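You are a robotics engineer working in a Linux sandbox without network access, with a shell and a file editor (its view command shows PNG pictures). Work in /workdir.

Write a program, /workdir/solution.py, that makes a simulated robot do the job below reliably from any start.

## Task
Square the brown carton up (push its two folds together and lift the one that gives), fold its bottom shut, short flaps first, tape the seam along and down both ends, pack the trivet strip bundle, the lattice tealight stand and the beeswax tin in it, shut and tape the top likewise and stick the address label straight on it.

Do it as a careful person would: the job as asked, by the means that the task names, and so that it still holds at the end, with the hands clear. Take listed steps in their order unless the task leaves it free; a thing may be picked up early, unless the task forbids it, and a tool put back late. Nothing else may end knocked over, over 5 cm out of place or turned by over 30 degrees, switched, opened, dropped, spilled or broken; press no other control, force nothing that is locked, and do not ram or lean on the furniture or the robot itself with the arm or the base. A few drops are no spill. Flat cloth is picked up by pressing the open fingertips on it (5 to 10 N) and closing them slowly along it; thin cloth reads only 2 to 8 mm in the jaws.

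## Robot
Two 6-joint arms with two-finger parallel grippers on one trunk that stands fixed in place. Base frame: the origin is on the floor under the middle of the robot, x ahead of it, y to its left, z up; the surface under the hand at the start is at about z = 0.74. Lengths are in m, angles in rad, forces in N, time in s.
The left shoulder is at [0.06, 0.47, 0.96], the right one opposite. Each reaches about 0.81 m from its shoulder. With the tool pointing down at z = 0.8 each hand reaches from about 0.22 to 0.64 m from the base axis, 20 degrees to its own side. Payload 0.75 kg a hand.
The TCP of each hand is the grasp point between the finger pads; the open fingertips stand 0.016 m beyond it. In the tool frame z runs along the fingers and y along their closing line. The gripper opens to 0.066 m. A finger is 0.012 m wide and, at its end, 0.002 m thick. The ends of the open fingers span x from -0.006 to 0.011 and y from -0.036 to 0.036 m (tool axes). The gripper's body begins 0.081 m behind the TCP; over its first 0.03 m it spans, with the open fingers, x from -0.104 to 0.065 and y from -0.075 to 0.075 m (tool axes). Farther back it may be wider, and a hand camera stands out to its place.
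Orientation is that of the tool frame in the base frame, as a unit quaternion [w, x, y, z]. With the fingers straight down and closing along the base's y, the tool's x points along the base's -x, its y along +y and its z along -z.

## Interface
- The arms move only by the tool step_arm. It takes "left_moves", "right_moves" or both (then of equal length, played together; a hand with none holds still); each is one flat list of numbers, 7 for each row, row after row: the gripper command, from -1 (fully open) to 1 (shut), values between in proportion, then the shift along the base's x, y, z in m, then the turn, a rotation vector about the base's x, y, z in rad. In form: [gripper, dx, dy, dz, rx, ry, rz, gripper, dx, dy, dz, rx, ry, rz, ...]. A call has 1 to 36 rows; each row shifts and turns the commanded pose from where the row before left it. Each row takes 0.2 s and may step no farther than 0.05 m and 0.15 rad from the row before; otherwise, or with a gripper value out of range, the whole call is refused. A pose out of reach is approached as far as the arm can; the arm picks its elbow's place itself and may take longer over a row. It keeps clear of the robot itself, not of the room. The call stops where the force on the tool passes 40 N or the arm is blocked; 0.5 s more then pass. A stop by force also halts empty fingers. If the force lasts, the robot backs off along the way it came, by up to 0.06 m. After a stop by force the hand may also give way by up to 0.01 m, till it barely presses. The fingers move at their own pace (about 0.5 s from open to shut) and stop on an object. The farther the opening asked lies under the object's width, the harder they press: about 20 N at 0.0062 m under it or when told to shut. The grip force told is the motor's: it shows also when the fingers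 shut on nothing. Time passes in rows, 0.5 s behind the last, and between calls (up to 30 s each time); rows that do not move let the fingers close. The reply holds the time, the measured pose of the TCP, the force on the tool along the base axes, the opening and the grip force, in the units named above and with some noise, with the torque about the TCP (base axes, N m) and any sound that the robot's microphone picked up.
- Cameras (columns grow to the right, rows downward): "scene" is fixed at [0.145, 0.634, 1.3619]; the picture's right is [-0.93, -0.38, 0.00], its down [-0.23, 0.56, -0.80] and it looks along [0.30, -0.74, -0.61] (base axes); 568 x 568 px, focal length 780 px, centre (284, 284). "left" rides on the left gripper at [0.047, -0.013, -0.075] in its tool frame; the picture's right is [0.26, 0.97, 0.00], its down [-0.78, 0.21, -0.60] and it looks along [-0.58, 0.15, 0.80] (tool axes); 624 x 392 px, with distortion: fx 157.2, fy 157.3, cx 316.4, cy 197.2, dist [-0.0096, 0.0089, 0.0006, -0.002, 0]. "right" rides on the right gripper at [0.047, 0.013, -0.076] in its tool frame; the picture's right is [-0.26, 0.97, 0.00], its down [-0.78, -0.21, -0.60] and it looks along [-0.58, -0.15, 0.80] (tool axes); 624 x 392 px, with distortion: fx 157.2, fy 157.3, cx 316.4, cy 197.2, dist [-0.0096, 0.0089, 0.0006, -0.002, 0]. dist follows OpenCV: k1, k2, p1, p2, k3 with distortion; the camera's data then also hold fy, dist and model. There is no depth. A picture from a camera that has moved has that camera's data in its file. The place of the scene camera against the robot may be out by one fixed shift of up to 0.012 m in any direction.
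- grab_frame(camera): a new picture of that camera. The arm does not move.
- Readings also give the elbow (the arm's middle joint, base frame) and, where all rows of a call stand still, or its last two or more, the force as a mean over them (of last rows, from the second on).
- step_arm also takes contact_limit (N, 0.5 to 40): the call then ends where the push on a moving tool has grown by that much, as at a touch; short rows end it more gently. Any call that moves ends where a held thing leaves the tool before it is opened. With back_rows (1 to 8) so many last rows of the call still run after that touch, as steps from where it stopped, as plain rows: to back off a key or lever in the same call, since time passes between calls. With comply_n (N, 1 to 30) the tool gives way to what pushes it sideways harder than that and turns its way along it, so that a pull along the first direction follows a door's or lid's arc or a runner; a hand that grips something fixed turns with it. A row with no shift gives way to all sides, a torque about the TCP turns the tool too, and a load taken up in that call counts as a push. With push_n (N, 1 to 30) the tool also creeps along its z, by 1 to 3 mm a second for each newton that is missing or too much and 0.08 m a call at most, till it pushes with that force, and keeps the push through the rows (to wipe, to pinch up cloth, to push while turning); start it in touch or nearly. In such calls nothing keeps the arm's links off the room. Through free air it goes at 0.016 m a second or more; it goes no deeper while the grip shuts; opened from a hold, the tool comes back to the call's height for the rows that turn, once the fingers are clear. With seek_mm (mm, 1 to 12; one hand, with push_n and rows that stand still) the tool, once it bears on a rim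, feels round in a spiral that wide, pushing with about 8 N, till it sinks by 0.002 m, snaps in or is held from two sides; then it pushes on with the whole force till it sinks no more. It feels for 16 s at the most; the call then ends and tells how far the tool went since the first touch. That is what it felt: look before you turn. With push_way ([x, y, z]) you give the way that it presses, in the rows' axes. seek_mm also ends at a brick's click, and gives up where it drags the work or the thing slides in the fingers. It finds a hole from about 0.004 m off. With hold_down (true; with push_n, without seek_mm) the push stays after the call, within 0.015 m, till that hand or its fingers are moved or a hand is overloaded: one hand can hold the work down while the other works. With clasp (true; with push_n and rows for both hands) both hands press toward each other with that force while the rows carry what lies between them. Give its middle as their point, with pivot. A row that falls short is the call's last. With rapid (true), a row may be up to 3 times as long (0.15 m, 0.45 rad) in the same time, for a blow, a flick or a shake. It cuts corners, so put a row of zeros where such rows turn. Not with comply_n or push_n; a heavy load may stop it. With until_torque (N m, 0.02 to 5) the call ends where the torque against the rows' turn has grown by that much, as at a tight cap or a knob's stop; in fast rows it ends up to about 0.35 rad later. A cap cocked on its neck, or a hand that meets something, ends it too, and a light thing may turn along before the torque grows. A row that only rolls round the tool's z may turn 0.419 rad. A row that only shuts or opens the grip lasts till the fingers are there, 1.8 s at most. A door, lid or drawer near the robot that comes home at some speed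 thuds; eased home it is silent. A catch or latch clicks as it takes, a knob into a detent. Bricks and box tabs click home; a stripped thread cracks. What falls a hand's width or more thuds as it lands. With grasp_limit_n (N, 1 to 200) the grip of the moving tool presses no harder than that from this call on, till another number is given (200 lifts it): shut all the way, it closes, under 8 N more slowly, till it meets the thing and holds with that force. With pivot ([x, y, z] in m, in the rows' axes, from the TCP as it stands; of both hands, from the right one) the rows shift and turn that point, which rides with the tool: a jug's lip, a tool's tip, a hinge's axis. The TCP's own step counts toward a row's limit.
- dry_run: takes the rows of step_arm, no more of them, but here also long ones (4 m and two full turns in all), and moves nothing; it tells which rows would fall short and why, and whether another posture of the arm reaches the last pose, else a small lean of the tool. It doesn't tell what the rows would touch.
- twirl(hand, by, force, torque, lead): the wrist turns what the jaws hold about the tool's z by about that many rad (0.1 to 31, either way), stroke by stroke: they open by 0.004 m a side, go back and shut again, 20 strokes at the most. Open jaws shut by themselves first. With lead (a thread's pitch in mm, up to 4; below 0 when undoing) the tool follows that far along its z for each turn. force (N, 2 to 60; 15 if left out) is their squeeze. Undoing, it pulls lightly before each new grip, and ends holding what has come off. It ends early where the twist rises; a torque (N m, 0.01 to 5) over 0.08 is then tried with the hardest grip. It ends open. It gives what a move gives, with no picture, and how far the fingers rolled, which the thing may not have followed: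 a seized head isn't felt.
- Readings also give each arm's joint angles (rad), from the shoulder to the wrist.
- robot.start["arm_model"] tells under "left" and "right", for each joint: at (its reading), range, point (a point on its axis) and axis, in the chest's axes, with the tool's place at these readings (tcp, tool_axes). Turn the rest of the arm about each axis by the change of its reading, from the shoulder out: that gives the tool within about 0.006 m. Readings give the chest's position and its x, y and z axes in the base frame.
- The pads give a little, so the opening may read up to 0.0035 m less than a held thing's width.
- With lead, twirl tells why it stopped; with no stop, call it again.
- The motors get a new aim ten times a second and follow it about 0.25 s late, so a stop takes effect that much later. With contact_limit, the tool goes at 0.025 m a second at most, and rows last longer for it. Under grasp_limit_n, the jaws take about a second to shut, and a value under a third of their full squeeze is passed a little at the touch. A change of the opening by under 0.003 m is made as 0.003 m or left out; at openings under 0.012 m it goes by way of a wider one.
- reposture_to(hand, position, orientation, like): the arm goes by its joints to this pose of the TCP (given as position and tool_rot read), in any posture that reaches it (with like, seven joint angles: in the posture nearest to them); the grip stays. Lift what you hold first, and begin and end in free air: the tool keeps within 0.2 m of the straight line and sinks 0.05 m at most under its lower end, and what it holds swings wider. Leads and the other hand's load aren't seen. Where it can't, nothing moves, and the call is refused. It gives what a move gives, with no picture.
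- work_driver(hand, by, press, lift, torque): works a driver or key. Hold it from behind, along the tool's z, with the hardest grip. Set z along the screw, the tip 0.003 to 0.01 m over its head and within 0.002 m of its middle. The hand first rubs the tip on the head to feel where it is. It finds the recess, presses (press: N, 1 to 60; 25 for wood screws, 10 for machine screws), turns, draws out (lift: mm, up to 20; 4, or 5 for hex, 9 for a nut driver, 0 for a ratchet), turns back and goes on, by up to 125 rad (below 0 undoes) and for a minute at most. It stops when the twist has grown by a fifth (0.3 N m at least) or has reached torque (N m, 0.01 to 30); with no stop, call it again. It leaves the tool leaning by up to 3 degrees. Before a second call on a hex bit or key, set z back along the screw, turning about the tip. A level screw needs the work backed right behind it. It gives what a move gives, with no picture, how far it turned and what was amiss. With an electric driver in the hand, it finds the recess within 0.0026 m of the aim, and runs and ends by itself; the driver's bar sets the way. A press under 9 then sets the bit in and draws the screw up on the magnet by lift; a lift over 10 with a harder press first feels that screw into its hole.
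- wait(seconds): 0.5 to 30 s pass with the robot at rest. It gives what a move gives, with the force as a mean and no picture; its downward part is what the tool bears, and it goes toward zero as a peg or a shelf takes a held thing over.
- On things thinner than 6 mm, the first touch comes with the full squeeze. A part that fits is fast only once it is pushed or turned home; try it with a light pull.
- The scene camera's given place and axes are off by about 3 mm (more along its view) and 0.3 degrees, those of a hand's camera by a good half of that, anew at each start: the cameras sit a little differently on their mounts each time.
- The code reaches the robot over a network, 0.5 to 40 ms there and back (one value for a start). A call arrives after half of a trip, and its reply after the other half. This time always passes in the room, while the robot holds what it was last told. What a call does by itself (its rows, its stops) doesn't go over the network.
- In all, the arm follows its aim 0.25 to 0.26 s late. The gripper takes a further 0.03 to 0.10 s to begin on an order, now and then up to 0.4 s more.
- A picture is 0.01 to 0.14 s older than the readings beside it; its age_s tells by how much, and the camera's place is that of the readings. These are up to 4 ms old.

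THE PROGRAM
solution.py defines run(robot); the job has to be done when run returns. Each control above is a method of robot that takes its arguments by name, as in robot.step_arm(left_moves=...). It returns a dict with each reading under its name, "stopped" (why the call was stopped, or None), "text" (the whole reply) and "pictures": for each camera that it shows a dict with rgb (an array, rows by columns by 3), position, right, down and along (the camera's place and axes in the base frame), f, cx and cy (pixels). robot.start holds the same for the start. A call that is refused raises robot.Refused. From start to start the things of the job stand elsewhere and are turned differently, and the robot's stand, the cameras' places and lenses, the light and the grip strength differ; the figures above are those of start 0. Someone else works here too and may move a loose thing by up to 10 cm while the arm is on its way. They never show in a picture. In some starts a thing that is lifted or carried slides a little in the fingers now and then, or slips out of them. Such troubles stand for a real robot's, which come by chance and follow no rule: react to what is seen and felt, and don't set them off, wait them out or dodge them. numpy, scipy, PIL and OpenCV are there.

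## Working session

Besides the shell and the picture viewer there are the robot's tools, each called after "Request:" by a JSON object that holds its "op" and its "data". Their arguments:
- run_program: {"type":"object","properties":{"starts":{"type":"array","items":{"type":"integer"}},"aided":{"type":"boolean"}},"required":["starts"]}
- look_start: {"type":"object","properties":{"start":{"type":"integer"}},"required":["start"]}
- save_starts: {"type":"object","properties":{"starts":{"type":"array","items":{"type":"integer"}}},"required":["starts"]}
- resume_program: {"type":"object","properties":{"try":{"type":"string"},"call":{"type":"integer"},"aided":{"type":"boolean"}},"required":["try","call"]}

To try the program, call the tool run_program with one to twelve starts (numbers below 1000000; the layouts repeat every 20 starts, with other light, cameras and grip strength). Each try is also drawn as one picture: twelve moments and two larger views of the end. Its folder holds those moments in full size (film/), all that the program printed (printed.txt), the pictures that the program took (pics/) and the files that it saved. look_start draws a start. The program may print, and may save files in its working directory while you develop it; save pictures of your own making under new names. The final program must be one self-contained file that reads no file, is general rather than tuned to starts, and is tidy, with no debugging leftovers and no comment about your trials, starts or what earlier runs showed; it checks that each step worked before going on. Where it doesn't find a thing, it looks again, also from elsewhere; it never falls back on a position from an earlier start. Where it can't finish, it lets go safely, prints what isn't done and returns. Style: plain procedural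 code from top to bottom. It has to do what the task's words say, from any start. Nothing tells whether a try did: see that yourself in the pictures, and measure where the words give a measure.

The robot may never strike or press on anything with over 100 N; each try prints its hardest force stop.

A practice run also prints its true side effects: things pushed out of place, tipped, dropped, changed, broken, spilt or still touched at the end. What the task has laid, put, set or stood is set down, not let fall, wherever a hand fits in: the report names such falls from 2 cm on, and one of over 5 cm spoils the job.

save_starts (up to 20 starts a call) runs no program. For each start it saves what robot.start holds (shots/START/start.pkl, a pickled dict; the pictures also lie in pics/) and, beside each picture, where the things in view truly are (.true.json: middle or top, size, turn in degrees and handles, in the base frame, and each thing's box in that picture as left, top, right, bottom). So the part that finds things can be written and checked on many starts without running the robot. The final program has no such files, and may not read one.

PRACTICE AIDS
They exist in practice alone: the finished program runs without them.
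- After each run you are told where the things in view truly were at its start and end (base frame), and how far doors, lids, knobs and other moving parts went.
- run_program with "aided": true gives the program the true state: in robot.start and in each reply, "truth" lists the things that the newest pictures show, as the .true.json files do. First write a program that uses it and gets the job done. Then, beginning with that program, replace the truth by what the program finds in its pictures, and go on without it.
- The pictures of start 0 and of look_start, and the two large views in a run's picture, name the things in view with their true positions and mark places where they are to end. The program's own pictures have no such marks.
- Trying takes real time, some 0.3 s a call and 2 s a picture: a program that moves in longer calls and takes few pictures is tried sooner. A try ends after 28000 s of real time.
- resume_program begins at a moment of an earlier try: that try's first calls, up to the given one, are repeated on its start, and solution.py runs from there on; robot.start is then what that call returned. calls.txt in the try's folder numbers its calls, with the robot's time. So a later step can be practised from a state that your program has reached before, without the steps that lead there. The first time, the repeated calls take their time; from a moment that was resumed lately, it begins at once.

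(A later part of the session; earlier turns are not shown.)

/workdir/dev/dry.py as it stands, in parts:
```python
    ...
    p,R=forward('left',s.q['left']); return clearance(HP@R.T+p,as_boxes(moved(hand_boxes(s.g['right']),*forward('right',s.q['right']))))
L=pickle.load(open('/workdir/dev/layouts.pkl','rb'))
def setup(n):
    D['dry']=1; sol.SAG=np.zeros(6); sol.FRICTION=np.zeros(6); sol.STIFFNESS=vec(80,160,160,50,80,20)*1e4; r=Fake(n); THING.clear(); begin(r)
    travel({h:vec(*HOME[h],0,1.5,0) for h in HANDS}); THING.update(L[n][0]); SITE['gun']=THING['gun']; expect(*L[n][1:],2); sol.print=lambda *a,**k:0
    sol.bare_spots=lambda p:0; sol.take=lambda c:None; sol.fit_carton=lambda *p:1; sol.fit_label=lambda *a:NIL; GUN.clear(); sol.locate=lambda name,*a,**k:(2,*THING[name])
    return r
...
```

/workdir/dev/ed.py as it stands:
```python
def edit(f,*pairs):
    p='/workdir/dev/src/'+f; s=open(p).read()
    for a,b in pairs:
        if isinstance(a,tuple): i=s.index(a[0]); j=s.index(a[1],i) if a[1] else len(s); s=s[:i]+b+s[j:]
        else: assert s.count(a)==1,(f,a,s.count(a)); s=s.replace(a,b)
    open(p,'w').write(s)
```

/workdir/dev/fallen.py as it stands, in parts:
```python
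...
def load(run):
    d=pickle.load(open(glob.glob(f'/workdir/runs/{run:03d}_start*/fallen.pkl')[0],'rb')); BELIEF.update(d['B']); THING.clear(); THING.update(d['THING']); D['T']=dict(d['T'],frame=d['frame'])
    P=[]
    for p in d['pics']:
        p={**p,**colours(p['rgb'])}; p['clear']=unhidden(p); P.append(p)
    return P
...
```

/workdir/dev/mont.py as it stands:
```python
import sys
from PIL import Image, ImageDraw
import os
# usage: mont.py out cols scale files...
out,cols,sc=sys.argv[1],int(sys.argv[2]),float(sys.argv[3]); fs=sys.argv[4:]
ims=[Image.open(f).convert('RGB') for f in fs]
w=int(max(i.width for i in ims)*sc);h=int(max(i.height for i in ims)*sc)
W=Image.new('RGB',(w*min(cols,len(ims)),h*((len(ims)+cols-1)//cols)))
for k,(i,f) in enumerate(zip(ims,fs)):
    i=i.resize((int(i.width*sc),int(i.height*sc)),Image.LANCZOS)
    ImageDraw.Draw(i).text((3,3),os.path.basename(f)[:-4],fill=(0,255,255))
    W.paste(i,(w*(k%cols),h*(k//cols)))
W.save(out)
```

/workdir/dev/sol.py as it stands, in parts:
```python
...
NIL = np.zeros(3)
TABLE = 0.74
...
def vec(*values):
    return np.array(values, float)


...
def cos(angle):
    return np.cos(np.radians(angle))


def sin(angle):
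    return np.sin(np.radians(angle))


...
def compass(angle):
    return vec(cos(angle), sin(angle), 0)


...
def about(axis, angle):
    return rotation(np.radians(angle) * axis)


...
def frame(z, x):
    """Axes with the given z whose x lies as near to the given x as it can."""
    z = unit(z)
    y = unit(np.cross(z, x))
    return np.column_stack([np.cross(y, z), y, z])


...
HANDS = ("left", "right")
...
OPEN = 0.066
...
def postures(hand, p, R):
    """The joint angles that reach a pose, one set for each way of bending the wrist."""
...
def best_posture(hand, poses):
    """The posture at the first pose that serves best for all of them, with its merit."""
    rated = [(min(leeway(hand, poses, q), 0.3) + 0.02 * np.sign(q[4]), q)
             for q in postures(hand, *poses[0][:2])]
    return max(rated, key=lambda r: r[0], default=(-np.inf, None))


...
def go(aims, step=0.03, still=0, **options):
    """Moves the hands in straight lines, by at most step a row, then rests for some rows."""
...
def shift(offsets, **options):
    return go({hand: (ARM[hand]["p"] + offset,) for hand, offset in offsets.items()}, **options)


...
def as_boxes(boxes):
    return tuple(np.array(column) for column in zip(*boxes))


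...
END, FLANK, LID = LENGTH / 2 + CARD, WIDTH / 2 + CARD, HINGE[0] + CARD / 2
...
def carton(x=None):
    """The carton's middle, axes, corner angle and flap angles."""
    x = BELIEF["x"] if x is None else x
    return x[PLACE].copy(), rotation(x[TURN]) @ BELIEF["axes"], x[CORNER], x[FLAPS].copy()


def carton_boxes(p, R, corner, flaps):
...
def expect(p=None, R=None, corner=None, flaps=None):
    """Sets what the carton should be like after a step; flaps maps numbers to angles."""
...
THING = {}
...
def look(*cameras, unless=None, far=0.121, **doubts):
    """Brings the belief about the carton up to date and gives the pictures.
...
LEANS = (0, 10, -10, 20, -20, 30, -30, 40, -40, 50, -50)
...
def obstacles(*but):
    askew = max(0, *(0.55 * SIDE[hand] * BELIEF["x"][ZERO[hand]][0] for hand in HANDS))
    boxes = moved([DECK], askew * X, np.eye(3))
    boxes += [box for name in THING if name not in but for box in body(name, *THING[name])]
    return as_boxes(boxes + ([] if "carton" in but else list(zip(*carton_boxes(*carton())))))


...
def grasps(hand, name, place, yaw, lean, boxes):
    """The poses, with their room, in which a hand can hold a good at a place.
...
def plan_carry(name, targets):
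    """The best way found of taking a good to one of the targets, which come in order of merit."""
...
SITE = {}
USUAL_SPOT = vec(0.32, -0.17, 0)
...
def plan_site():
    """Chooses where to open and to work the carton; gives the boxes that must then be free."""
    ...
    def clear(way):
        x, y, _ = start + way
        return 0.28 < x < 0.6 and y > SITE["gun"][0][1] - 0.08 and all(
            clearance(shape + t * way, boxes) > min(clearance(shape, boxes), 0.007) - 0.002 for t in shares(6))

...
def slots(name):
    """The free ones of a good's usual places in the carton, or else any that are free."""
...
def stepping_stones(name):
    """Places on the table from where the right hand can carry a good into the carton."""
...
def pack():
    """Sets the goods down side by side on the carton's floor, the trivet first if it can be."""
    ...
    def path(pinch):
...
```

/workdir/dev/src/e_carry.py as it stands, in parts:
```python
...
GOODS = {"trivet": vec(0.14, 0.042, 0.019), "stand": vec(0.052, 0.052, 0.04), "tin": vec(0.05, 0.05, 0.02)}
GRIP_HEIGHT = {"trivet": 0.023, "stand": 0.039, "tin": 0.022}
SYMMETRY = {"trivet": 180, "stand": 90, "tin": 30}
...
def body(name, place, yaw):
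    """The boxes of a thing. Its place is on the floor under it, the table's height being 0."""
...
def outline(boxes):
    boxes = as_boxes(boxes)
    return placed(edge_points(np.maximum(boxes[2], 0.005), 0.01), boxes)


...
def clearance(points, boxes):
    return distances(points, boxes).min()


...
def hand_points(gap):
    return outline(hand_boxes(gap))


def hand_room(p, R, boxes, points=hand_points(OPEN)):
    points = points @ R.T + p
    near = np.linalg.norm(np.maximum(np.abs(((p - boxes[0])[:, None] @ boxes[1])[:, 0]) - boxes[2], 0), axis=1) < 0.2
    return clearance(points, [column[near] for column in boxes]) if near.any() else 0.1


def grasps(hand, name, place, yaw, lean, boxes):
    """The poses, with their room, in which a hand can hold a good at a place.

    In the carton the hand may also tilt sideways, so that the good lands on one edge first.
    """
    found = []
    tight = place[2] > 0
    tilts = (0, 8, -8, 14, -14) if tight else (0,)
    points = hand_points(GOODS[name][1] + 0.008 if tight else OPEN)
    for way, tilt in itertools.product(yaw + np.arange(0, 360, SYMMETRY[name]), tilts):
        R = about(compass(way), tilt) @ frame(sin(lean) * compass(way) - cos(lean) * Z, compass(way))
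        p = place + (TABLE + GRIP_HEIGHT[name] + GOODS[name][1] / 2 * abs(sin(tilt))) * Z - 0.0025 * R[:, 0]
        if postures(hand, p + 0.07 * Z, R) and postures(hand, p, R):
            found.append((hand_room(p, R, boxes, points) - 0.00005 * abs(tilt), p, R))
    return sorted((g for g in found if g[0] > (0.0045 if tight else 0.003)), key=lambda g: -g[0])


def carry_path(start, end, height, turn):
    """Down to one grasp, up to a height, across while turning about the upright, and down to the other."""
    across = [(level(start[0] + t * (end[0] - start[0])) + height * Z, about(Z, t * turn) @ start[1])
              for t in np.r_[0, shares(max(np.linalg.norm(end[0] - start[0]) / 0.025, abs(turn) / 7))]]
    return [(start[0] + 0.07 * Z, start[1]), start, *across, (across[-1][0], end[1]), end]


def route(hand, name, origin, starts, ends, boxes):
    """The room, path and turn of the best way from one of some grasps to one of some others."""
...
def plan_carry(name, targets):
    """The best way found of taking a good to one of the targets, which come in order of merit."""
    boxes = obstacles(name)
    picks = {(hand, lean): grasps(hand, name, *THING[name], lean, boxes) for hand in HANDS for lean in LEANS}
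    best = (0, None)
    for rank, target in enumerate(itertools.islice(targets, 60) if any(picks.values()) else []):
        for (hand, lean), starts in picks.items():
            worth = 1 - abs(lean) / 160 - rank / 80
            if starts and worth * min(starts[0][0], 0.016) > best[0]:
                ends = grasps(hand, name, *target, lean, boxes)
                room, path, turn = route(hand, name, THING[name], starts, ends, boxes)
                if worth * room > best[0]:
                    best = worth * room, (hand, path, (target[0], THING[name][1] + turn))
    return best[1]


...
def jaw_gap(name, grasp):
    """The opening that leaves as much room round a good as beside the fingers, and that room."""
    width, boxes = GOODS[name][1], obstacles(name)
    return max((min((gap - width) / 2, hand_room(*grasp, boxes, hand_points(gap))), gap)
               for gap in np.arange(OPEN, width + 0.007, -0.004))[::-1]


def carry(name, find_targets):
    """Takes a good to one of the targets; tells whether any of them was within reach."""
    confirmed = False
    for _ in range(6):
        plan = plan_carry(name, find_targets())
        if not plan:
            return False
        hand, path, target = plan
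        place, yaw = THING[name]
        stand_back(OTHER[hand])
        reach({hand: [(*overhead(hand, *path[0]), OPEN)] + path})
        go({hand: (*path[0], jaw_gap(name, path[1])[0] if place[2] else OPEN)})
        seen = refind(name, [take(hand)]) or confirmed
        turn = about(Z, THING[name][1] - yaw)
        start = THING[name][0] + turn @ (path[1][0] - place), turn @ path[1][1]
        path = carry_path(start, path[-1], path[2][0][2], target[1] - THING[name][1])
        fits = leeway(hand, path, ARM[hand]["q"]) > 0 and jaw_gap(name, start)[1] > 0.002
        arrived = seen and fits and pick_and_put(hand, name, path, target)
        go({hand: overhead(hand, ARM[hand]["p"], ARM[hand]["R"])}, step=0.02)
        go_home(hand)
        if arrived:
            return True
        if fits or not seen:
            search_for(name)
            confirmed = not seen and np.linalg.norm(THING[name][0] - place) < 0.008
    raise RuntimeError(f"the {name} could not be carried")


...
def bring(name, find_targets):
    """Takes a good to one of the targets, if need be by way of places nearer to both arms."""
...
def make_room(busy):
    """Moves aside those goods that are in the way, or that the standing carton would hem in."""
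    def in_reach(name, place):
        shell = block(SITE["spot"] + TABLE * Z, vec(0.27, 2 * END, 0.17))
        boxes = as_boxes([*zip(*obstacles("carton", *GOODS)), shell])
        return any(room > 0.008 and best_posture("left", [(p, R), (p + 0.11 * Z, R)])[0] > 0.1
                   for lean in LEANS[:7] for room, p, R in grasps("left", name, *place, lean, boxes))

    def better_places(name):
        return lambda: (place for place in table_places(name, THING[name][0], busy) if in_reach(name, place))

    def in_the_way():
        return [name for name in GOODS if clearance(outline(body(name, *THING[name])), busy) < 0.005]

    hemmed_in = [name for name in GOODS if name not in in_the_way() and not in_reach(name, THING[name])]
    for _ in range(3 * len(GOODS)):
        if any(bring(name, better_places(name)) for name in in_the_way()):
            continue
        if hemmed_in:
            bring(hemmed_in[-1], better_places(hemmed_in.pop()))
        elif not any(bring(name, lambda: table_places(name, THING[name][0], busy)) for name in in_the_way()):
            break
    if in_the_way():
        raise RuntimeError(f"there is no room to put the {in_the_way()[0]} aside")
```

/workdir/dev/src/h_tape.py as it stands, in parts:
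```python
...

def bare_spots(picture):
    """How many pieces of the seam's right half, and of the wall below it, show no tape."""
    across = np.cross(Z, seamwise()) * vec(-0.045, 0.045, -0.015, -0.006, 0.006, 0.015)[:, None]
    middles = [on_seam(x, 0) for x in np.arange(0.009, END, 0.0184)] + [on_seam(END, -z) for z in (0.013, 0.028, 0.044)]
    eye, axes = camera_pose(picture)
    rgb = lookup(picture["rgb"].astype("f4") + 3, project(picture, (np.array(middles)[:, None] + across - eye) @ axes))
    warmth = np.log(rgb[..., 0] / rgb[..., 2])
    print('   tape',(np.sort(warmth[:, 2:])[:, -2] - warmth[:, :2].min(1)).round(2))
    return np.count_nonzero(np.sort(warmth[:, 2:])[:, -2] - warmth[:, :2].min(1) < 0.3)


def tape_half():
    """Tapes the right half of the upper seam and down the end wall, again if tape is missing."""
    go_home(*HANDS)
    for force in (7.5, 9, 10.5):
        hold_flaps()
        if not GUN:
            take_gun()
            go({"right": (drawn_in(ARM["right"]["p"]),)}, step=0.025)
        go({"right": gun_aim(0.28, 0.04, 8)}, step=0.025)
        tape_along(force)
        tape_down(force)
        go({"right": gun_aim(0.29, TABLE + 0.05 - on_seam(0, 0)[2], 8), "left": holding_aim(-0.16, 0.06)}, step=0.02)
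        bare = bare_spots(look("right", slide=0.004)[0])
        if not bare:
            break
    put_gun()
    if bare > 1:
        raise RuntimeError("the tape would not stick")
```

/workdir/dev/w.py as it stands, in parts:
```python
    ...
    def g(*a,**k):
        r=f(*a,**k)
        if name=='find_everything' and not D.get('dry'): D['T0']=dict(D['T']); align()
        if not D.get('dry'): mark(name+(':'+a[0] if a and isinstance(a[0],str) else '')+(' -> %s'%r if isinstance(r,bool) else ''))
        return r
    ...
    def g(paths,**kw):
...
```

View /tmp/m.png

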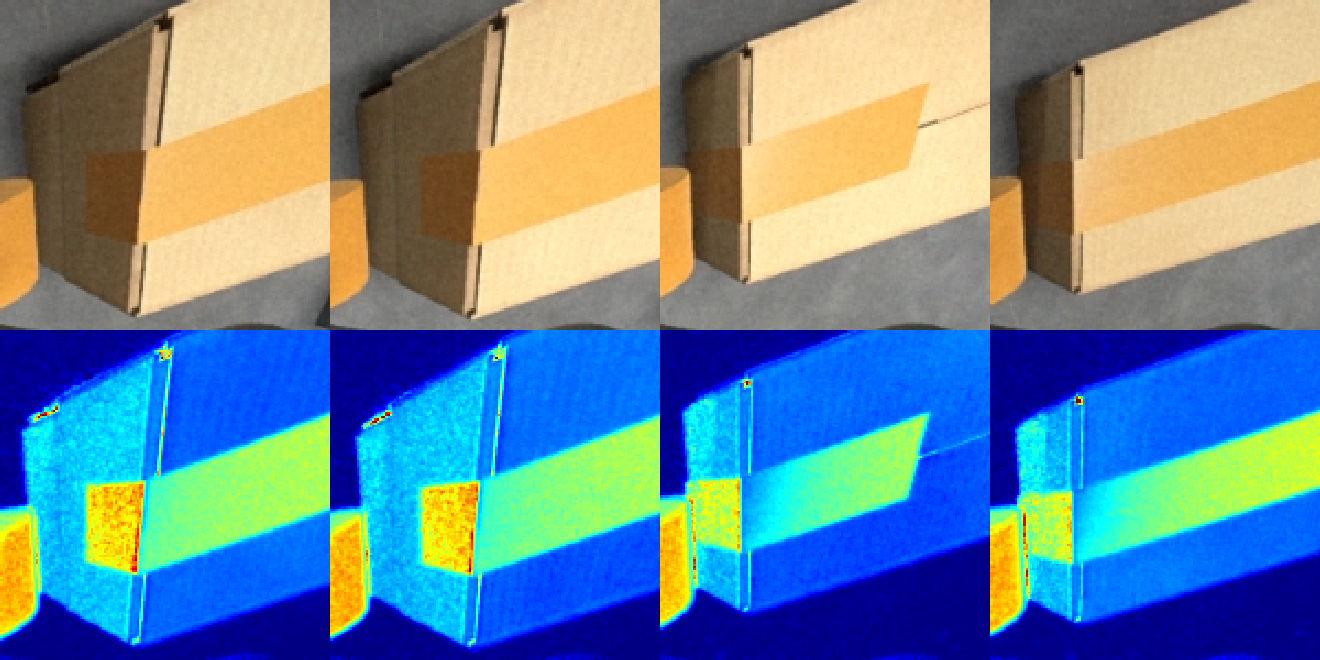

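```bash
cd /workdir && cat runs/*/printed.txt | grep "^   tape \[" | python3 -c "
import sys,numpy as np
v=np.array([[float(x) for x in l.split('[')[1].split(']')[0].split()] for l in sys.stdin if l.count(']')and len(l.split('[')[1].split())>=9 and len(l.split('[')[1].split(']')[0].split())==9]); print(v.shape); print(np.histogram(v,bins=[-1,0,.05,.1,.15,.2,.25,.3,.35,.4,.5,2])); print(v[(v<0.3).any(1)][:14])"
cat dev/src/i_pack.py; ls runs/117_start68/pics | grep png | tail -42 | tr '\n' ' ' | sed 's/.png//g; s/_right/r/g; s/_left/l/g'
```

```text
(97, 9)
(array([  0,   0,   0,   0,   1,   9,   7,  11,  15,  78, 752]), array([-1.  ,  0.  ,  0.05,  0.1 ,  0.15,  0.2 ,  0.25,  0.3 ,  0.35,
        0.4 ,  0.5 ,  2.  ]))
[[0.63 0.59 0.53 0.45 0.34 0.22 0.5  0.48 0.47]
 [0.63 0.58 0.52 0.45 0.34 0.21 0.54 0.47 0.49]
 [0.61 0.57 0.51 0.42 0.3  0.2  0.51 0.45 0.49]
 [0.62 0.58 0.51 0.45 0.29 0.23 0.51 0.47 0.42]
 [0.63 0.59 0.51 0.44 0.29 0.22 0.51 0.48 0.43]
 [0.62 0.58 0.52 0.44 0.31 0.24 0.5  0.46 0.4 ]
 [0.63 0.6  0.54 0.47 0.37 0.26 0.51 0.49 0.48]
 [0.64 0.6  0.54 0.48 0.38 0.28 0.55 0.51 0.5 ]
 [0.64 0.6  0.55 0.47 0.37 0.28 0.54 0.53 0.48]
 [0.61 0.59 0.53 0.47 0.32 0.23 0.58 0.54 0.47]
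 [0.62 0.58 0.51 0.45 0.31 0.28 0.57 0.61 0.52]
 [0.6  0.58 0.52 0.46 0.31 0.27 0.6  0.56 0.49]
 [0.63 0.6  0.54 0.45 0.35 0.24 0.59 0.51 0.49]
 [0.63 0.57 0.52 0.44 0.35 0.2  0.54 0.5  0.48]]
# ---------------------------------------------------------------- packing

SLOTS = {"trivet": ((0.02, 0.023), (-0.02, 0.023), (-0.026, 0.023), (0.02, 0.02), (-0.02, 0.02)),
         "tin": ((-0.04, -0.036), (-0.036, -0.036)), "stand": ((0.028, -0.035), (0.033, -0.035))}


def finger_at(hand, point):
    """Shut fingertips by a long flap, a little to the left of the given point, where both arms reach."""
    slant = 0.15 * hinge(long_flaps()[hand])[1] - (0.7 if hand == "left" else -0.4) * seamwise()
    return *tip_at(point - 0.04 * seamwise(), frame(-Z - slant, Z + 0.5 * SIDE[hand] * X)), 0


def lever(aim, angles, force):
    """Leads the long flaps through the angles, each hand pushing as hard as its flap turns out to need."""
    forces = dict.fromkeys(HANDS, force)
    for angle in angles:
        ways = {hand: np.sign(angles[0] - angles[-1]) * on_flap(long_flaps()[hand], angle, 0)[1] for hand in HANDS}
        go({hand: (*aim(hand, angle), forces[hand] * ways[hand]) for hand in HANDS}, step=0.004, free=False)
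        for hand in HANDS:
            forces[hand] = np.clip(forces[hand] - ways[hand] @ lag(hand) / softness(hand, ways[hand]), 0, 10)
        print('   lever',round(angle),[(round(forces[h],1),(lag(h)*1000).round(0)) for h in HANDS])


def splay():
    """Bends the long flaps outward and holds them there, so that a hand fits in between."""
    def aim(hand, angle, back=0.0, up=0.0):
        point, normal = on_flap(long_flaps()[hand], max(angle, -88) if hand == "left" else angle, 0.054)
        return finger_at(hand, point - (0.004 + back) * normal + up * Z)

    approach(lambda hand: [aim(hand, 0, 0.015, 0.04), aim(hand, -100)], 0.05, slide=0.001)
    first = max(carton()[3][upper_flaps()[:2]])
    go(both(aim, first, 0.018, 0.04))
    go(both(aim, first, 0.018), step=0.015)
    settle(*HANDS, within=0.002)
    go(both(aim, first), step=0.006, free=False)
    lever(aim, np.linspace(first, -100, 16)[1:], 1.5)
    call("wait", seconds=30)
    play({hand: [(*aim(hand, a, 0.002), (a + 55) / 15 * Z) for a in range(-95, -54, 8)]
          + [aim(hand, -40, 0.015, up) for up in (0.01, 0.04)] for hand in HANDS}, free=False)
    go({hand: (*aim(hand, -40, 0.015, 0.07)[:2], OPEN) for hand in HANDS})
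    expect(flaps=dict(zip(long_flaps().values(), (-54, -62))))
    look(slide=0.006, yaw=3, flaps=dict.fromkeys(long_flaps().values(), 6))
    check_flaps(long_flaps().values(), -90, -38)


def unsplay():
    """Lifts the long flaps by their free edges and bends them back until they lean out only a little."""
    def aim(hand, angle, back=0.0, up=0.0):
        flap = long_flaps()[hand]
        angle = max(angle, carton()[3][flap])
        out = 0.006 + back + 0.018 * sin(max(angle, 0))
        return finger_at(hand, on_flap(flap, angle, FLAP)[0] + out * hinge(flap)[1] + (up - 0.016) * Z)

    if carton()[3][upper_flaps()[:2]].max() > -1:
        splay()
    first = min(carton()[3][upper_flaps()[:2]])
    approach(lambda hand: [aim(hand, first, 0.012, 0.04), aim(hand, 30)], 0.05, slide=0.001)
    go(both(aim, first, 0.012, 0.04))
    go(both(aim, first, 0.012), step=0.015)
    settle(*HANDS, within=0.002)
    go(both(aim, first), step=0.006, free=False)
    lever(aim, np.linspace(first, 9, 12)[1:], 0)
    go(both(aim, -10, 0.01), step=0.006, free=False)
    go({hand: (*aim(hand, -10, 0.012, 0.06)[:2], OPEN) for hand in HANDS})
    expect(flaps=dict.fromkeys(long_flaps().values(), -10))
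    look(slide=0.004, yaw=3, flaps=dict.fromkeys(long_flaps().values(), 6))
    check_flaps(long_flaps().values(), -25, -1)


def slots(name):
    """The free ones of a good's usual places in the carton, or else any that are free."""
    def free(offsets):
        places = [(level(p) + along * seamwise() + across * away(R) + FLOOR * Z, heading(seamwise()))
                  for along, across in offsets]
        return [(place, yaw) for place, yaw in places
                if clearance(outline(body(name, place + 0.008 * Z, yaw)), boxes) > 0.003]

    (p, R, _, _), boxes = carton(), obstacles(name)
    anywhere = itertools.product(np.linspace(-0.06, 0.06, 7), (-0.036, -0.018, 0, 0.018, 0.036))
    return free(SLOTS[name]) or free(sorted(anywhere, key=lambda offset: np.hypot(*vec(*offset) - SLOTS[name][0])))


def stepping_stones(name):
    """Places on the table from where the right hand can carry a good into the carton."""
    boxes = obstacles(name)
    landings = {lean: sorted((g for slot in slots(name) for g in grasps("right", name, *slot, lean, boxes)),
                             key=lambda g: -g[0]) for lean in LEANS}
    near = itertools.islice(table_places(name, level(carton()[0]) + vec(-0.05, 0.2, 0)), 80)
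    usable = (place for place in near if any(
        route("right", name, place, grasps("right", name, *place, lean, boxes), ends, boxes)[0] > 0.0045
        for lean, ends in landings.items() if ends))
    return itertools.islice(usable, 12)


def pack():
    """Sets the goods down side by side on the carton's floor, the trivet first if it can be."""
    def pack_one(name):
        if not carry(name, lambda: slots(name)) and not in_carton(THING[name][0]):
            if bring(name, lambda: stepping_stones(name)):
                carry(name, lambda: slots(name))
        return in_carton(THING[name][0])

    go_home(*HANDS)
    for _ in SLOTS:
        waiting = [name for name in SLOTS if not in_carton(THING[name][0])]
        if waiting and not any(pack_one(name) for name in waiting):
            raise RuntimeError(f"the {waiting[0]} cannot be brought into the carton")


340l 341r 350l 351r 355l 356r 362l 363r 367l 372l 375r 384r 388r 401r 406r 411r 416r 430l 431r 443l 444r 449l 450r 464l 465r 472l 473r 496l 497r 502r 508r 521l 538r 545r 562l 563r 574l 575r 587l 588r 599l 600r 
```

View /workdir/runs/117_start68/film.png

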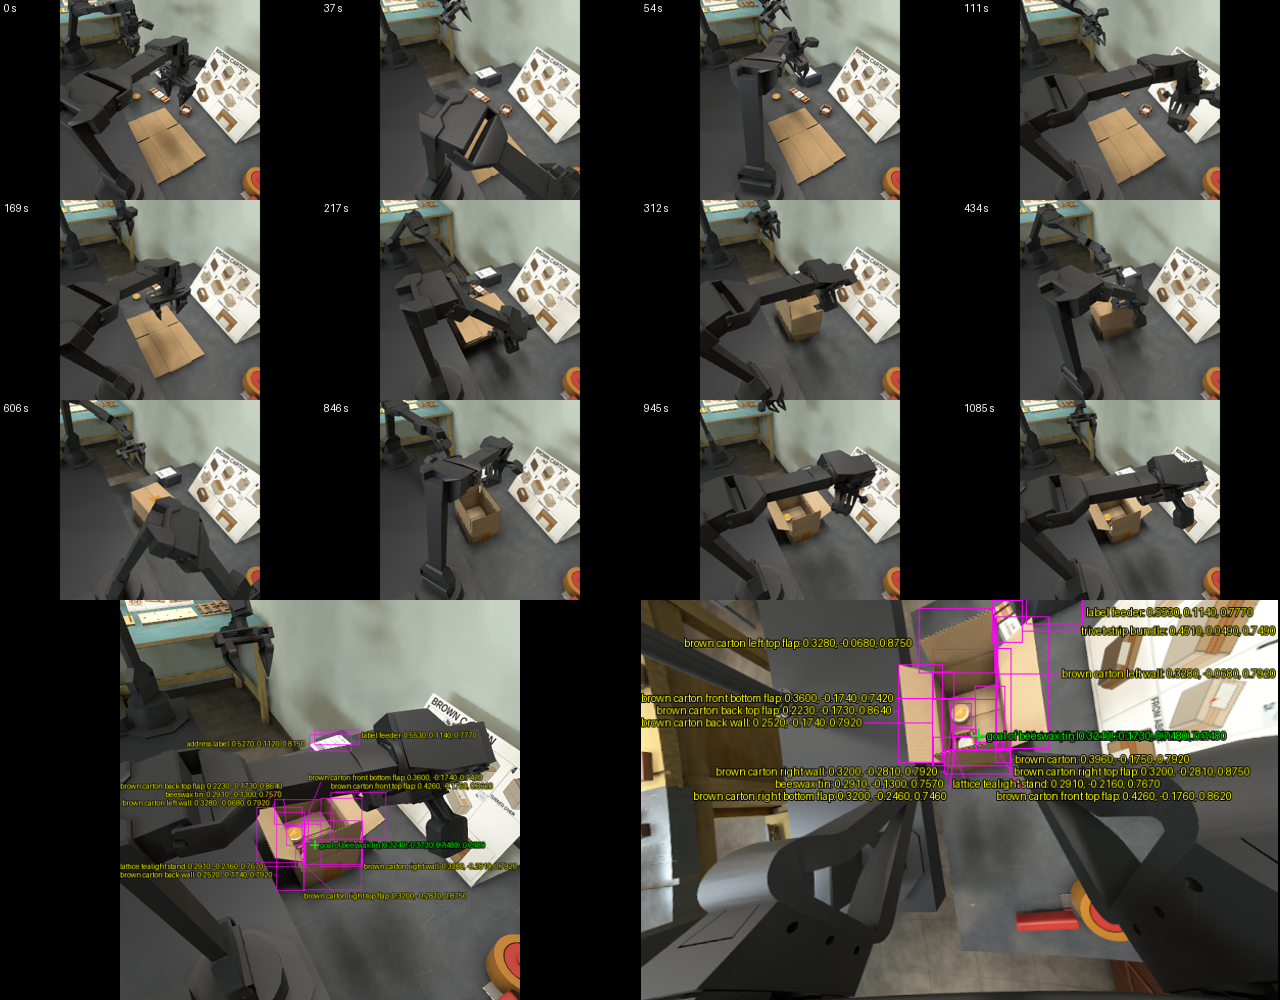

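```bash
cd /workdir && python3 - <<'E'
import sys; sys.path.insert(0,'/workdir/dev')
from ed import edit
edit('h_tape.py',
('''def bare_spots(picture):
    """How many pieces of the seam's right half, and of the wall below it, show no tape."""
''','''def bare_spots():
    """Looks which pieces of the seam's right half, and of the wall below it, show no tape."""
    picture = look("right", slide=0.004)[0]
'''),
('''    return np.count_nonzero(np.sort(warmth[:, 2:])[:, -2] - warmth[:, :2].min(1) < 0.3)
''','''    return np.sort(warmth[:, 2:])[:, -2] - warmth[:, :2].min(1) < 0.2


def missing_tape():
    """How many pieces look bare from two sides, as glare can hide the tape from one."""
    bare = bare_spots()
    if bare.any():
        shift({"right": 0.06 * X}, step=0.02)
        bare &= bare_spots()
    return np.count_nonzero(bare)
'''),
('''bare_spots(look("right", slide=0.004)[0])''','missing_tape()'))
E
dev/final; cat dev/dall.py; cat dev/dry.py
```

```text
"""whole job on the fake robot"""
import sys; sys.path.insert(0,'/workdir/dev')
from dry import *
D['warn']=0.003
notes=[]
_pp=sol.pick_and_put
def pp(hand,n,path,target):
    D['ignore']=(n,); B=obstacles(n)
    notes.append('%s:%s(%.2f,%.2f) %d/%d lean%d'%(hand[0],n[:3],*path[-1][0][:2],hand_room(*path[1],B)*1000,hand_room(*path[-1],B,hand_points(GOODS[n][1]+0.008))*1000,np.degrees(np.arccos(-path[1][1][2,2])))); return _pp(hand,n,path,target)
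sol.pick_and_put=pp
def wrapn(f,ign=()):
    def g():
        notes.clear(); D['ignore']=ign; f(); return ' '.join(notes)
    return g
def unpack():
    for g in GOODS: THING.pop(g)
def shut():
    sol.print=lambda *a,**k:0
sol.insist=lambda step,*a,**k:step(*a)
ALL=dict(room=wrapn(lambda:make_room(plan_site())),open=wrapn(open_folds),stand=wrapn(lambda:roll_over(onto_flaps,-Z)),bottom=wrapn(sol.fold_bottom),tape=wrapn(sol.tape_seam,('gun',)),over=wrapn(sol.turn_over),fill=wrapn(sol.fill),up=unpack,top=wrapn(sol.fold_shut),tape2=wrapn(sol.tape_seam,('gun',*GOODS)),label=wrapn(sol.put_label_on,('label',*GOODS)))
if __name__=='__main__':
    for n in map(int,sys.argv[1:]): stages(n,list(ALL.items()))
"""kinematic stand-in for the robot"""
from w import *
import w, json
class Fake:
    class Refused(Exception): pass
    def __init__(s,n):
        s.start=pickle.load(open(f'/workdir/shots/{n}/start.pkl','rb')); LINK['reading']=s.start; s.q={h:read_joints(h) for h in HANDS}; s.c={h:forward(h,s.q[h]) for h in HANDS}; s.g={h:OPEN for h in HANDS}; s.t=0; s.lim=200; s.log=[]
    def reply(s):
        r=dict(stopped=None,text='',time_s=s.t)
        for h in HANDS:
            p,R=forward(h,s.q[h]); r.update({h+'_position':p,h+'_tool_rot':np.roll(Rotation.from_matrix(R).as_quat(),1),h+'_joint angles':np.insert(s.q[h]*JOINT_SIGN[h],2,0),h+'_finger_gap':s.g[h],h+'_force':NIL})
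        return r
    def step_arm(s,**k):
        wh='/'.join('%s:%d'%(f.name,f.lineno) for f in traceback.extract_stack() if f.filename.endswith('sol.py') and f.name not in ('call','send','follow','play','go','shift','swing','travel'))[-40:]
        s.t+=0.5+0.2*max(len(k.get(h+'_moves',[]))//7 for h in HANDS)
        for rows in zip(*[[(h,r) for r in np.reshape(k[h+'_moves'],(-1,7))] for h in HANDS if h+'_moves' in k]):
            for h,r in rows:
                s.c[h]=s.c[h][0]+r[1:4],rotation(r[4:])@s.c[h][1]; q=inverse(h,*s.c[h],s.q[h]); s.g[h]=0.045 if k.get('grasp_limit_n',s.lim)<100 else (1-r[0])/2*OPEN
                if q is not None: s.q[h]=q
                if BELIEF.get('x') is not None and THING:
                    a=hand_room(*forward(h,s.q[h]),obstacles('carton',*D.get('ignore',())),HP)
                    if h=='right' and GUN and D.get('gunroom',1): a=min(a,clearance(GP(s),obstacles('carton','gun')))
                    s.log.append((wh,h,a,min(*(s.q[h]-LOWEST),*(HIGHEST-s.q[h])),np.linalg.norm(chain(h,s.q[h])[2][4]-SHOULDER[h]),hpair(s),hand_room(*forward(h,s.q[h]),carton_boxes(*carton()),HB)))
        s.lim=k.get('grasp_limit_n',s.lim); return s.reply()
    def reposture_to(s,hand,position,orientation,like):
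        s.q[hand]=np.delete(like,2)*JOINT_SIGN[hand]; s.c[hand]=forward(hand,s.q[hand]); return s.reply()
    def wait(s,seconds): s.t+=seconds; return s.reply()
HP=outline(hand_boxes(0.05)); HB=outline(hand_boxes(0.0)[8:])
def GP(s):
    p,R=forward('right',s.q['right']); q,Q=in_hand(GUN['state']); return (GO@Q.T+q)@R.T+p
GO=outline(GUN_BOXES)[::3]
def hpair(s):
    p,R=forward('left',s.q['left']); return clearance(HP@R.T+p,as_boxes(moved(hand_boxes(s.g['right']),*forward('right',s.q['right']))))
L=pickle.load(open('/workdir/dev/layouts.pkl','rb'))
def setup(n):
    D['dry']=1; sol.SAG=np.zeros(6); sol.FRICTION=np.zeros(6); sol.STIFFNESS=vec(80,160,160,50,80,20)*1e4; r=Fake(n); THING.clear(); begin(r)
    travel({h:vec(*HOME[h],0,1.5,0) for h in HANDS}); THING.update(L[n][0]); SITE['gun']=THING['gun']; expect(*L[n][1:],2); sol.print=lambda *a,**k:0
    sol.bare_spots=lambda p:0; sol.take=lambda c:None; sol.fit_carton=lambda *p:1; sol.fit_label=lambda *a:NIL; GUN.clear(); sol.locate=lambda name,*a,**k:(2,*THING[name])
    return r
def stages(n,steps):
    r=setup(n); o='%2d'%n; t=time.time()
    for name,f in steps:
        r.log=[]
        try: x=f()
        except Exception as e: o+=' %s FAIL %s %s'%(name,e,[(t.name,t.lineno) for t in traceback.extract_tb(e.__traceback__)][2:4]); break
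        if r.log: v=np.array([l[2:] for l in r.log]); o+=' |%s room %.0f%s lim %.2f r %.2f hh %.0f body %.0f'%(name,v[:,0].min()*1000,r.log[v[:,0].argmin()][1][0],v[:,1].min(),v[:,2].max(),v[:,3].min()*1000,v[:,4].min()*1000)+(' @'+r.log[v[:,0].argmin()][0] if v[:,0].min()<D.get('warn',0.012) else '')
        if isinstance(x,str): o+=' '+x
    print(o,'(%.0fs)'%(time.time()-t))
```

```bash
cd /workdir && sed -i 's/sol.bare_spots=lambda p:0/sol.missing_tape=lambda:0/' dev/dry.py && cat > /tmp/t20.py <<'E'
import sys; sys.path.insert(0,'/workdir/dev')
from dry import *
pr=__builtins__.print
r=setup(8); pr({k:(v[0].round(3),v[1]) for k,v in THING.items()})
SITE['spot']=USUAL_SPOT
def state(d=NIL,fl=(-58.7,-53.3)):
    THING['trivet']=(vec(0.451,0.049,0)+d,104); THING['tin']=(vec(0.302,0.051,0),0); THING['stand']=(vec(0.49,-0.0,0)+Y*0.3,0)
    expect(vec(0.324,-0.173,TABLE+LID),about(Z,-92),90,{0:fl[0],2:fl[1],1:0,3:0,4:90,5:90,6:90,7:90})
for d in (NIL,0.004*X,0.004*Y,-0.004*Y):
    state(d); B=obstacles('trivet'); pr(d)
    for h in HANDS:
        pr(' ',h,{lean:[(round(g[0]*1000,1),round(best_posture(h,[g[1:],(g[1]+0.11*Z,g[2])])[0],2)) for g in grasps(h,'trivet',*THING['trivet'],lean,B)] for lean in LEANS[:9]})
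state(); t=time.time()
pr('direct',plan_carry('trivet',slots('trivet')) is not None)
st=list(stepping_stones('trivet')); pr([(p.round(2),y) for p,y in st],time.time()-t)
pr('stone',plan_carry('trivet',iter(st)) is not None)
E
python3 /tmp/t20.py 2>&1 | sed 's/np.float64//g; s/array//g'
```

```text
{'trivet': (([0.422, 0.003, 0.   ]), np.int64(-74)), 'stand': (([ 0.49, -0.18,  0.  ]), np.int64(36)), 'tin': (([0.297, 0.052, 0.   ]), np.int64(0)), 'label': (([0.522, 0.112, 0.   ]), np.int64(4)), 'leaflet': (([ 0.596, -0.239,  0.   ]), np.int64(-2)), 'gun': (([ 0.399, -0.663,  0.   ]), np.int64(5))}
[0. 0. 0.]
  left {0: [], 10: [], -10: [], 20: [], -20: [], 30: [], -30: [], 40: [], -40: []}
  right {0: [], 10: [], -10: [], 20: [], -20: [], 30: [], -30: [], 40: [], -40: []}
[0.004 0.    0.   ]
  left {0: [], 10: [], -10: [], 20: [], -20: [], 30: [], -30: [], 40: [], -40: []}
  right {0: [], 10: [], -10: [], 20: [], -20: [], 30: [], -30: [], 40: [], -40: []}
[0.    0.004 0.   ]
  left {0: [], 10: [], -10: [], 20: [], -20: [], 30: [], -30: [], 40: [], -40: []}
  right {0: [], 10: [], -10: [], 20: [], -20: [], 30: [], -30: [], 40: [], -40: []}
[-0.    -0.004 -0.   ]
  left {0: [], 10: [], -10: [], 20: [], -20: [], 30: [], -30: [], 40: [], -40: []}
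  right {0: [], 10: [], -10: [], 20: [], -20: [], 30: [], -30: [], 40: [], -40: []}
direct False
[(([0.38, 0.04, 0.  ]), 45), (([0.38, 0.04, 0.  ]), 90), (([0.38, 0.06, 0.  ]), 90), (([0.4 , 0.04, 0.  ]), 90)] 1.072312355041504
stone False
```

```bash
cd /workdir && python3 - <<'E'
import sys; sys.path.insert(0,'/workdir/dev')
from ed import edit
edit('e_carry.py',
(('def grasps(hand','def carry_path'),
'''def grasps(hand, name, place, yaw, lean, boxes, offset=0.0):
    """The poses, with their room, in which a hand can hold a good at a place, so far off its middle.

    In the carton the hand may also tilt sideways, so that the good lands on one edge first.
    """
    def room(p, R):
        if tight:
            return hand_room(p, R, boxes, hand_points(width + 0.008))
        return max(hand_room(p, R, boxes), min(hand_room(p, R, boxes, hand_points(width + 0.012)), 0.005))

    found, tight, width = [], place[2] > 0, GOODS[name][1]
    tilts = (0, 8, -8, 14, -14) if tight else (0,)
    for way, tilt in itertools.product(yaw + np.arange(0, 360, SYMMETRY[name]), tilts):
        R = about(compass(way), tilt) @ frame(sin(lean) * compass(way) - cos(lean) * Z, compass(way))
        p = place + (TABLE + GRIP_HEIGHT[name] + width / 2 * abs(sin(tilt))) * Z - 0.0025 * R[:, 0]
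        p += offset * compass(way)
        if postures(hand, p + 0.07 * Z, R) and postures(hand, p, R):
            found.append((room(p, R) - 0.00005 * abs(tilt), p, R))
    return sorted((g for g in found if g[0] > (0.0045 if tight else 0.003)), key=lambda g: -g[0])


'''),
(('    picks = {(hand, lean)','                room, path, turn = route('),
'''    grips = itertools.product((0, 0.024, -0.024) if name == "trivet" else (0,), HANDS, LEANS)
    picks = {(hand, lean, off): grasps(hand, name, *THING[name], lean, boxes, off) for off, hand, lean in grips}
    best = (0, None)
    for rank, target in enumerate(itertools.islice(targets, 60) if any(picks.values()) else []):
        for (hand, lean, offset), starts in picks.items():
            worth = (1 - abs(lean) / 160 - rank / 80) * (0.15 if offset else 1)
            if starts and worth * min(starts[0][0], 0.016) > best[0]:
                ends = grasps(hand, name, *target, lean, boxes, offset)
'''),
('''        go({hand: (*path[0], jaw_gap(name, path[1])[0] if place[2] else OPEN)})
''','''        tight = place[2] or hand_room(*path[1], obstacles(name)) < 0.003
        go({hand: (*path[0], jaw_gap(name, path[1])[0] if tight else OPEN)})
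'''),
(('    hemmed_in = [name for name in GOODS if name not in in_the_way()','        elif not any(bring(name, lambda: table_places'),
'''    tried = []
    for _ in range(4 * len(GOODS)):
        if any(bring(name, better_places(name)) for name in in_the_way()):
            continue
        hemmed_in = [name for name in GOODS if name not in tried + in_the_way() and not in_reach(name, THING[name])]
        if hemmed_in:
            tried.append(hemmed_in[-1])
            bring(tried[-1], better_places(tried[-1]))
'''))
E
dev/final; python3 /tmp/t20.py 2>&1 | sed 's/np.float64//g; s/array//g' | cut -c1-330 | sed -n '2,4p;14,20p'
cat > /tmp/t21.py <<'E'
"""goods shifted by up to 10 cm while the carton stands open: can they all be packed?"""
import sys; sys.path.insert(0,'/workdir/dev')
from dry import *
import copy, builtins
pr=builtins.print
def fake_carry(name,find_targets):
    plan=plan_carry(name,find_targets())
    if not plan: return False
    THING[name]=plan[2]; LOG.append(plan[0][0]+name[:3]); return True
sol.carry=fake_carry; LOG=[]
for n in map(int,sys.argv[2:]):
    rng=np.random.default_rng(n+100*int(sys.argv[1])); r=setup(n); make_room(plan_site()); T=dict(THING); SITE['spot']=USUAL_SPOT
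    expect(vec(0.324,-0.173,TABLE+LID),about(Z,-90),90,{0:-59,2:-53,1:0,3:0,4:90,5:90,6:90,7:90}); o='%2d'%n
    for g in GOODS:
        for _ in range(200):
            THING.update(T); place=T[g][0]+rng.uniform(0.03,0.1)*compass(rng.uniform(0,360)); yaw=T[g][1]+rng.uniform(-15,15); pts=outline(body(g,place,yaw))
            if pts[:,0].min()>0.21 and clearance(pts,obstacles(g))>0.015: break
        THING[g]=place,yaw; LOG.clear(); t=time.time()
        try: sol.pack(); o+=' ok%d(%.0fs)'%(len(LOG),time.time()-t)
        except RuntimeError as e: o+=' FAIL[%s %s %.0f: %s (%.0fs)]'%(g,place[:2].round(2),yaw,str(e).split()[1],time.time()-t)
    pr(o,flush=True)
E
export OMP_NUM_THREADS=1 OPENBLAS_NUM_THREADS=1; (timeout 550 python3 /tmp/t21.py 0 $(seq 0 2 19) > /tmp/a1.txt 2>&1 & timeout 550 python3 /tmp/t21.py 0 $(seq 1 2 19) > /tmp/a2.txt 2>&1; wait); sort -n /tmp/a1.txt /tmp/a2.txt
```

```text
[0. 0. 0.]
  left {0: [], 10: [], -10: [], 20: [], -20: [], 30: [], -30: [], 40: [], -40: []}
  right {0: [], 10: [], -10: [], 20: [], -20: [], 30: [], -30: [], 40: [], -40: []}
direct False
[(([0.38, 0.04, 0.  ]), 45), (([0.38, 0.04, 0.  ]), 90), (([0.38, 0.06, 0.  ]), 90), (([0.4 , 0.04, 0.  ]), 90)] 1.3768868446350098
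stone False
 0 ok5(6s) ok5(7s) ok5(8s)
 1 ok4(5s) ok5(8s) ok4(5s)
 2 ok5(6s) ok5(6s) ok6(9s)
 3 ok5(8s) ok5(6s) ok5(6s)
 4 ok6(10s) ok6(8s) ok5(5s)
 5 ok6(9s) ok6(9s) ok5(6s)
 6 ok5(6s) ok5(6s) ok6(9s)
 7 ok5(5s) FAIL[stand [ 0.49 -0.02] 99: stand (4s)] ok5(6s)
 8 ok6(9s) ok5(6s) ok6(12s)
 9 ok5(8s) ok5(7s) ok6(12s)
10 ok6(8s) ok6(7s) ok6(8s)
11 ok5(8s) ok5(7s) ok5(6s)
12 ok5(6s) ok6(11s) ok5(6s)
13 ok6(9s) ok6(8s) ok6(8s)
14 ok5(6s) ok5(6s) ok5(6s)
15 ok6(10s) ok6(10s) ok7(21s)
16 ok5(7s) ok5(8s) ok6(11s)
17 ok5(7s) ok5(8s) ok5(7s)
18 ok5(7s) ok6(9s) ok6(9s)
19 ok5(9s) ok4(5s) ok6(10s)
```

```bash
cd /workdir && cat > /tmp/t22.py <<'E'
exec(open('/tmp/t20.py').read().split("for d in (NIL")[0])
for d in (NIL,-0.005*X):
  state(d); place,yaw=THING['trivet']
  for off in (0,0.024,0.035):
    for lean in (0,20,-20):
        way=yaw+180; R=frame(sin(lean)*compass(way)-cos(lean)*Z,compass(way)); p=place+(TABLE+0.023)*Z+off*compass(way)
        pr(d[0],off,lean,[round(1000*hand_room(p,R,B,hand_points(0.054))) for B in (as_boxes(body('label',*THING['label'])),carton_boxes(*carton()))],[bool(postures(h,p,R)) for h in HANDS])
  pr('stone',plan_carry('trivet',stepping_stones('trivet')) is not None)
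E
python3 /tmp/t22.py 2>&1 | tail -20; python3 - <<'E'
import json,glob
t=json.load(open(glob.glob('/workdir/shots/8/**/*scene.true.json',recursive=True)[0])); t=t if isinstance(t,list) else t.get('things',t)
for f in glob.glob('/workdir/shots/8/**/*.true.json',recursive=True):
    t=json.load(open(f)); t=t if isinstance(t,list) else t.get('things',t)
    print([{k:v for k,v in x.items() if k!='box'} for x in t if 'label' in x['name']])
E
python3 dev/mont.py /tmp/m.png 2 0.9 $(ls runs/117_start68/pics/*left.png | sed -n '7,10p') runs/117_start68/pics/{521_left,562_left}.png
```

```text
0.0 0 0 [-10, 53] [True, False]
0.0 0 20 [-21, 82] [True, False]
0.0 0 -20 [-2, 21] [False, False]
0.0 0.024 0 [-2, 30] [True, False]
0.0 0.024 20 [-6, 60] [True, False]
0.0 0.024 -20 [6, 9] [False, True]
0.0 0.035 0 [4, 19] [False, False]
0.0 0.035 20 [-5, 50] [True, False]
0.0 0.035 -20 [16, 2] [False, True]
stone False
-0.005 0 0 [-10, 52] [True, False]
-0.005 0 20 [-16, 80] [True, False]
-0.005 0 -20 [1, 20] [False, False]
-0.005 0.024 0 [2, 30] [True, False]
-0.005 0.024 20 [-6, 60] [True, False]
-0.005 0.024 -20 [7, 8] [False, True]
-0.005 0.035 0 [4, 19] [False, False]
-0.005 0.035 20 [-1, 50] [True, False]
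-0.005 0.035 -20 [17, 4] [False, True]
stone False
[{'name': 'address label', 'centre': [0.527, 0.112, 0.815], 'size': [0.076, 0.114, 0.0], 'yaw': -86.0, 'tilt': 0, 'foot_top_z': [0.814, 0.816]}, {'name': 'label feeder', 'centre': [0.553, 0.114, 0.777], 'size': [0.12, 0.118, 0.075], 'yaw': -86.0, 'tilt': 0, 'foot_top_z': [0.74, 0.815]}]
[{'name': 'address label', 'centre': [0.527, 0.112, 0.815], 'size': [0.076, 0.114, 0.0], 'yaw': -86.0, 'tilt': 0, 'foot_top_z': [0.814, 0.816]}, {'name': 'label feeder', 'centre': [0.553, 0.114, 0.777], 'size': [0.12, 0.118, 0.075], 'yaw': -86.0, 'tilt': 0, 'foot_top_z': [0.74, 0.815]}]
[{'name': 'address label', 'centre': [0.527, 0.112, 0.815], 'size': [0.076, 0.114, 0.0], 'yaw': -86.0, 'tilt': 0, 'foot_top_z': [0.814, 0.816]}, {'name': 'label feeder', 'centre': [0.553, 0.114, 0.777], 'size': [0.12, 0.118, 0.075], 'yaw': -86.0, 'tilt': 0, 'foot_top_z': [0.74, 0.815]}]
```

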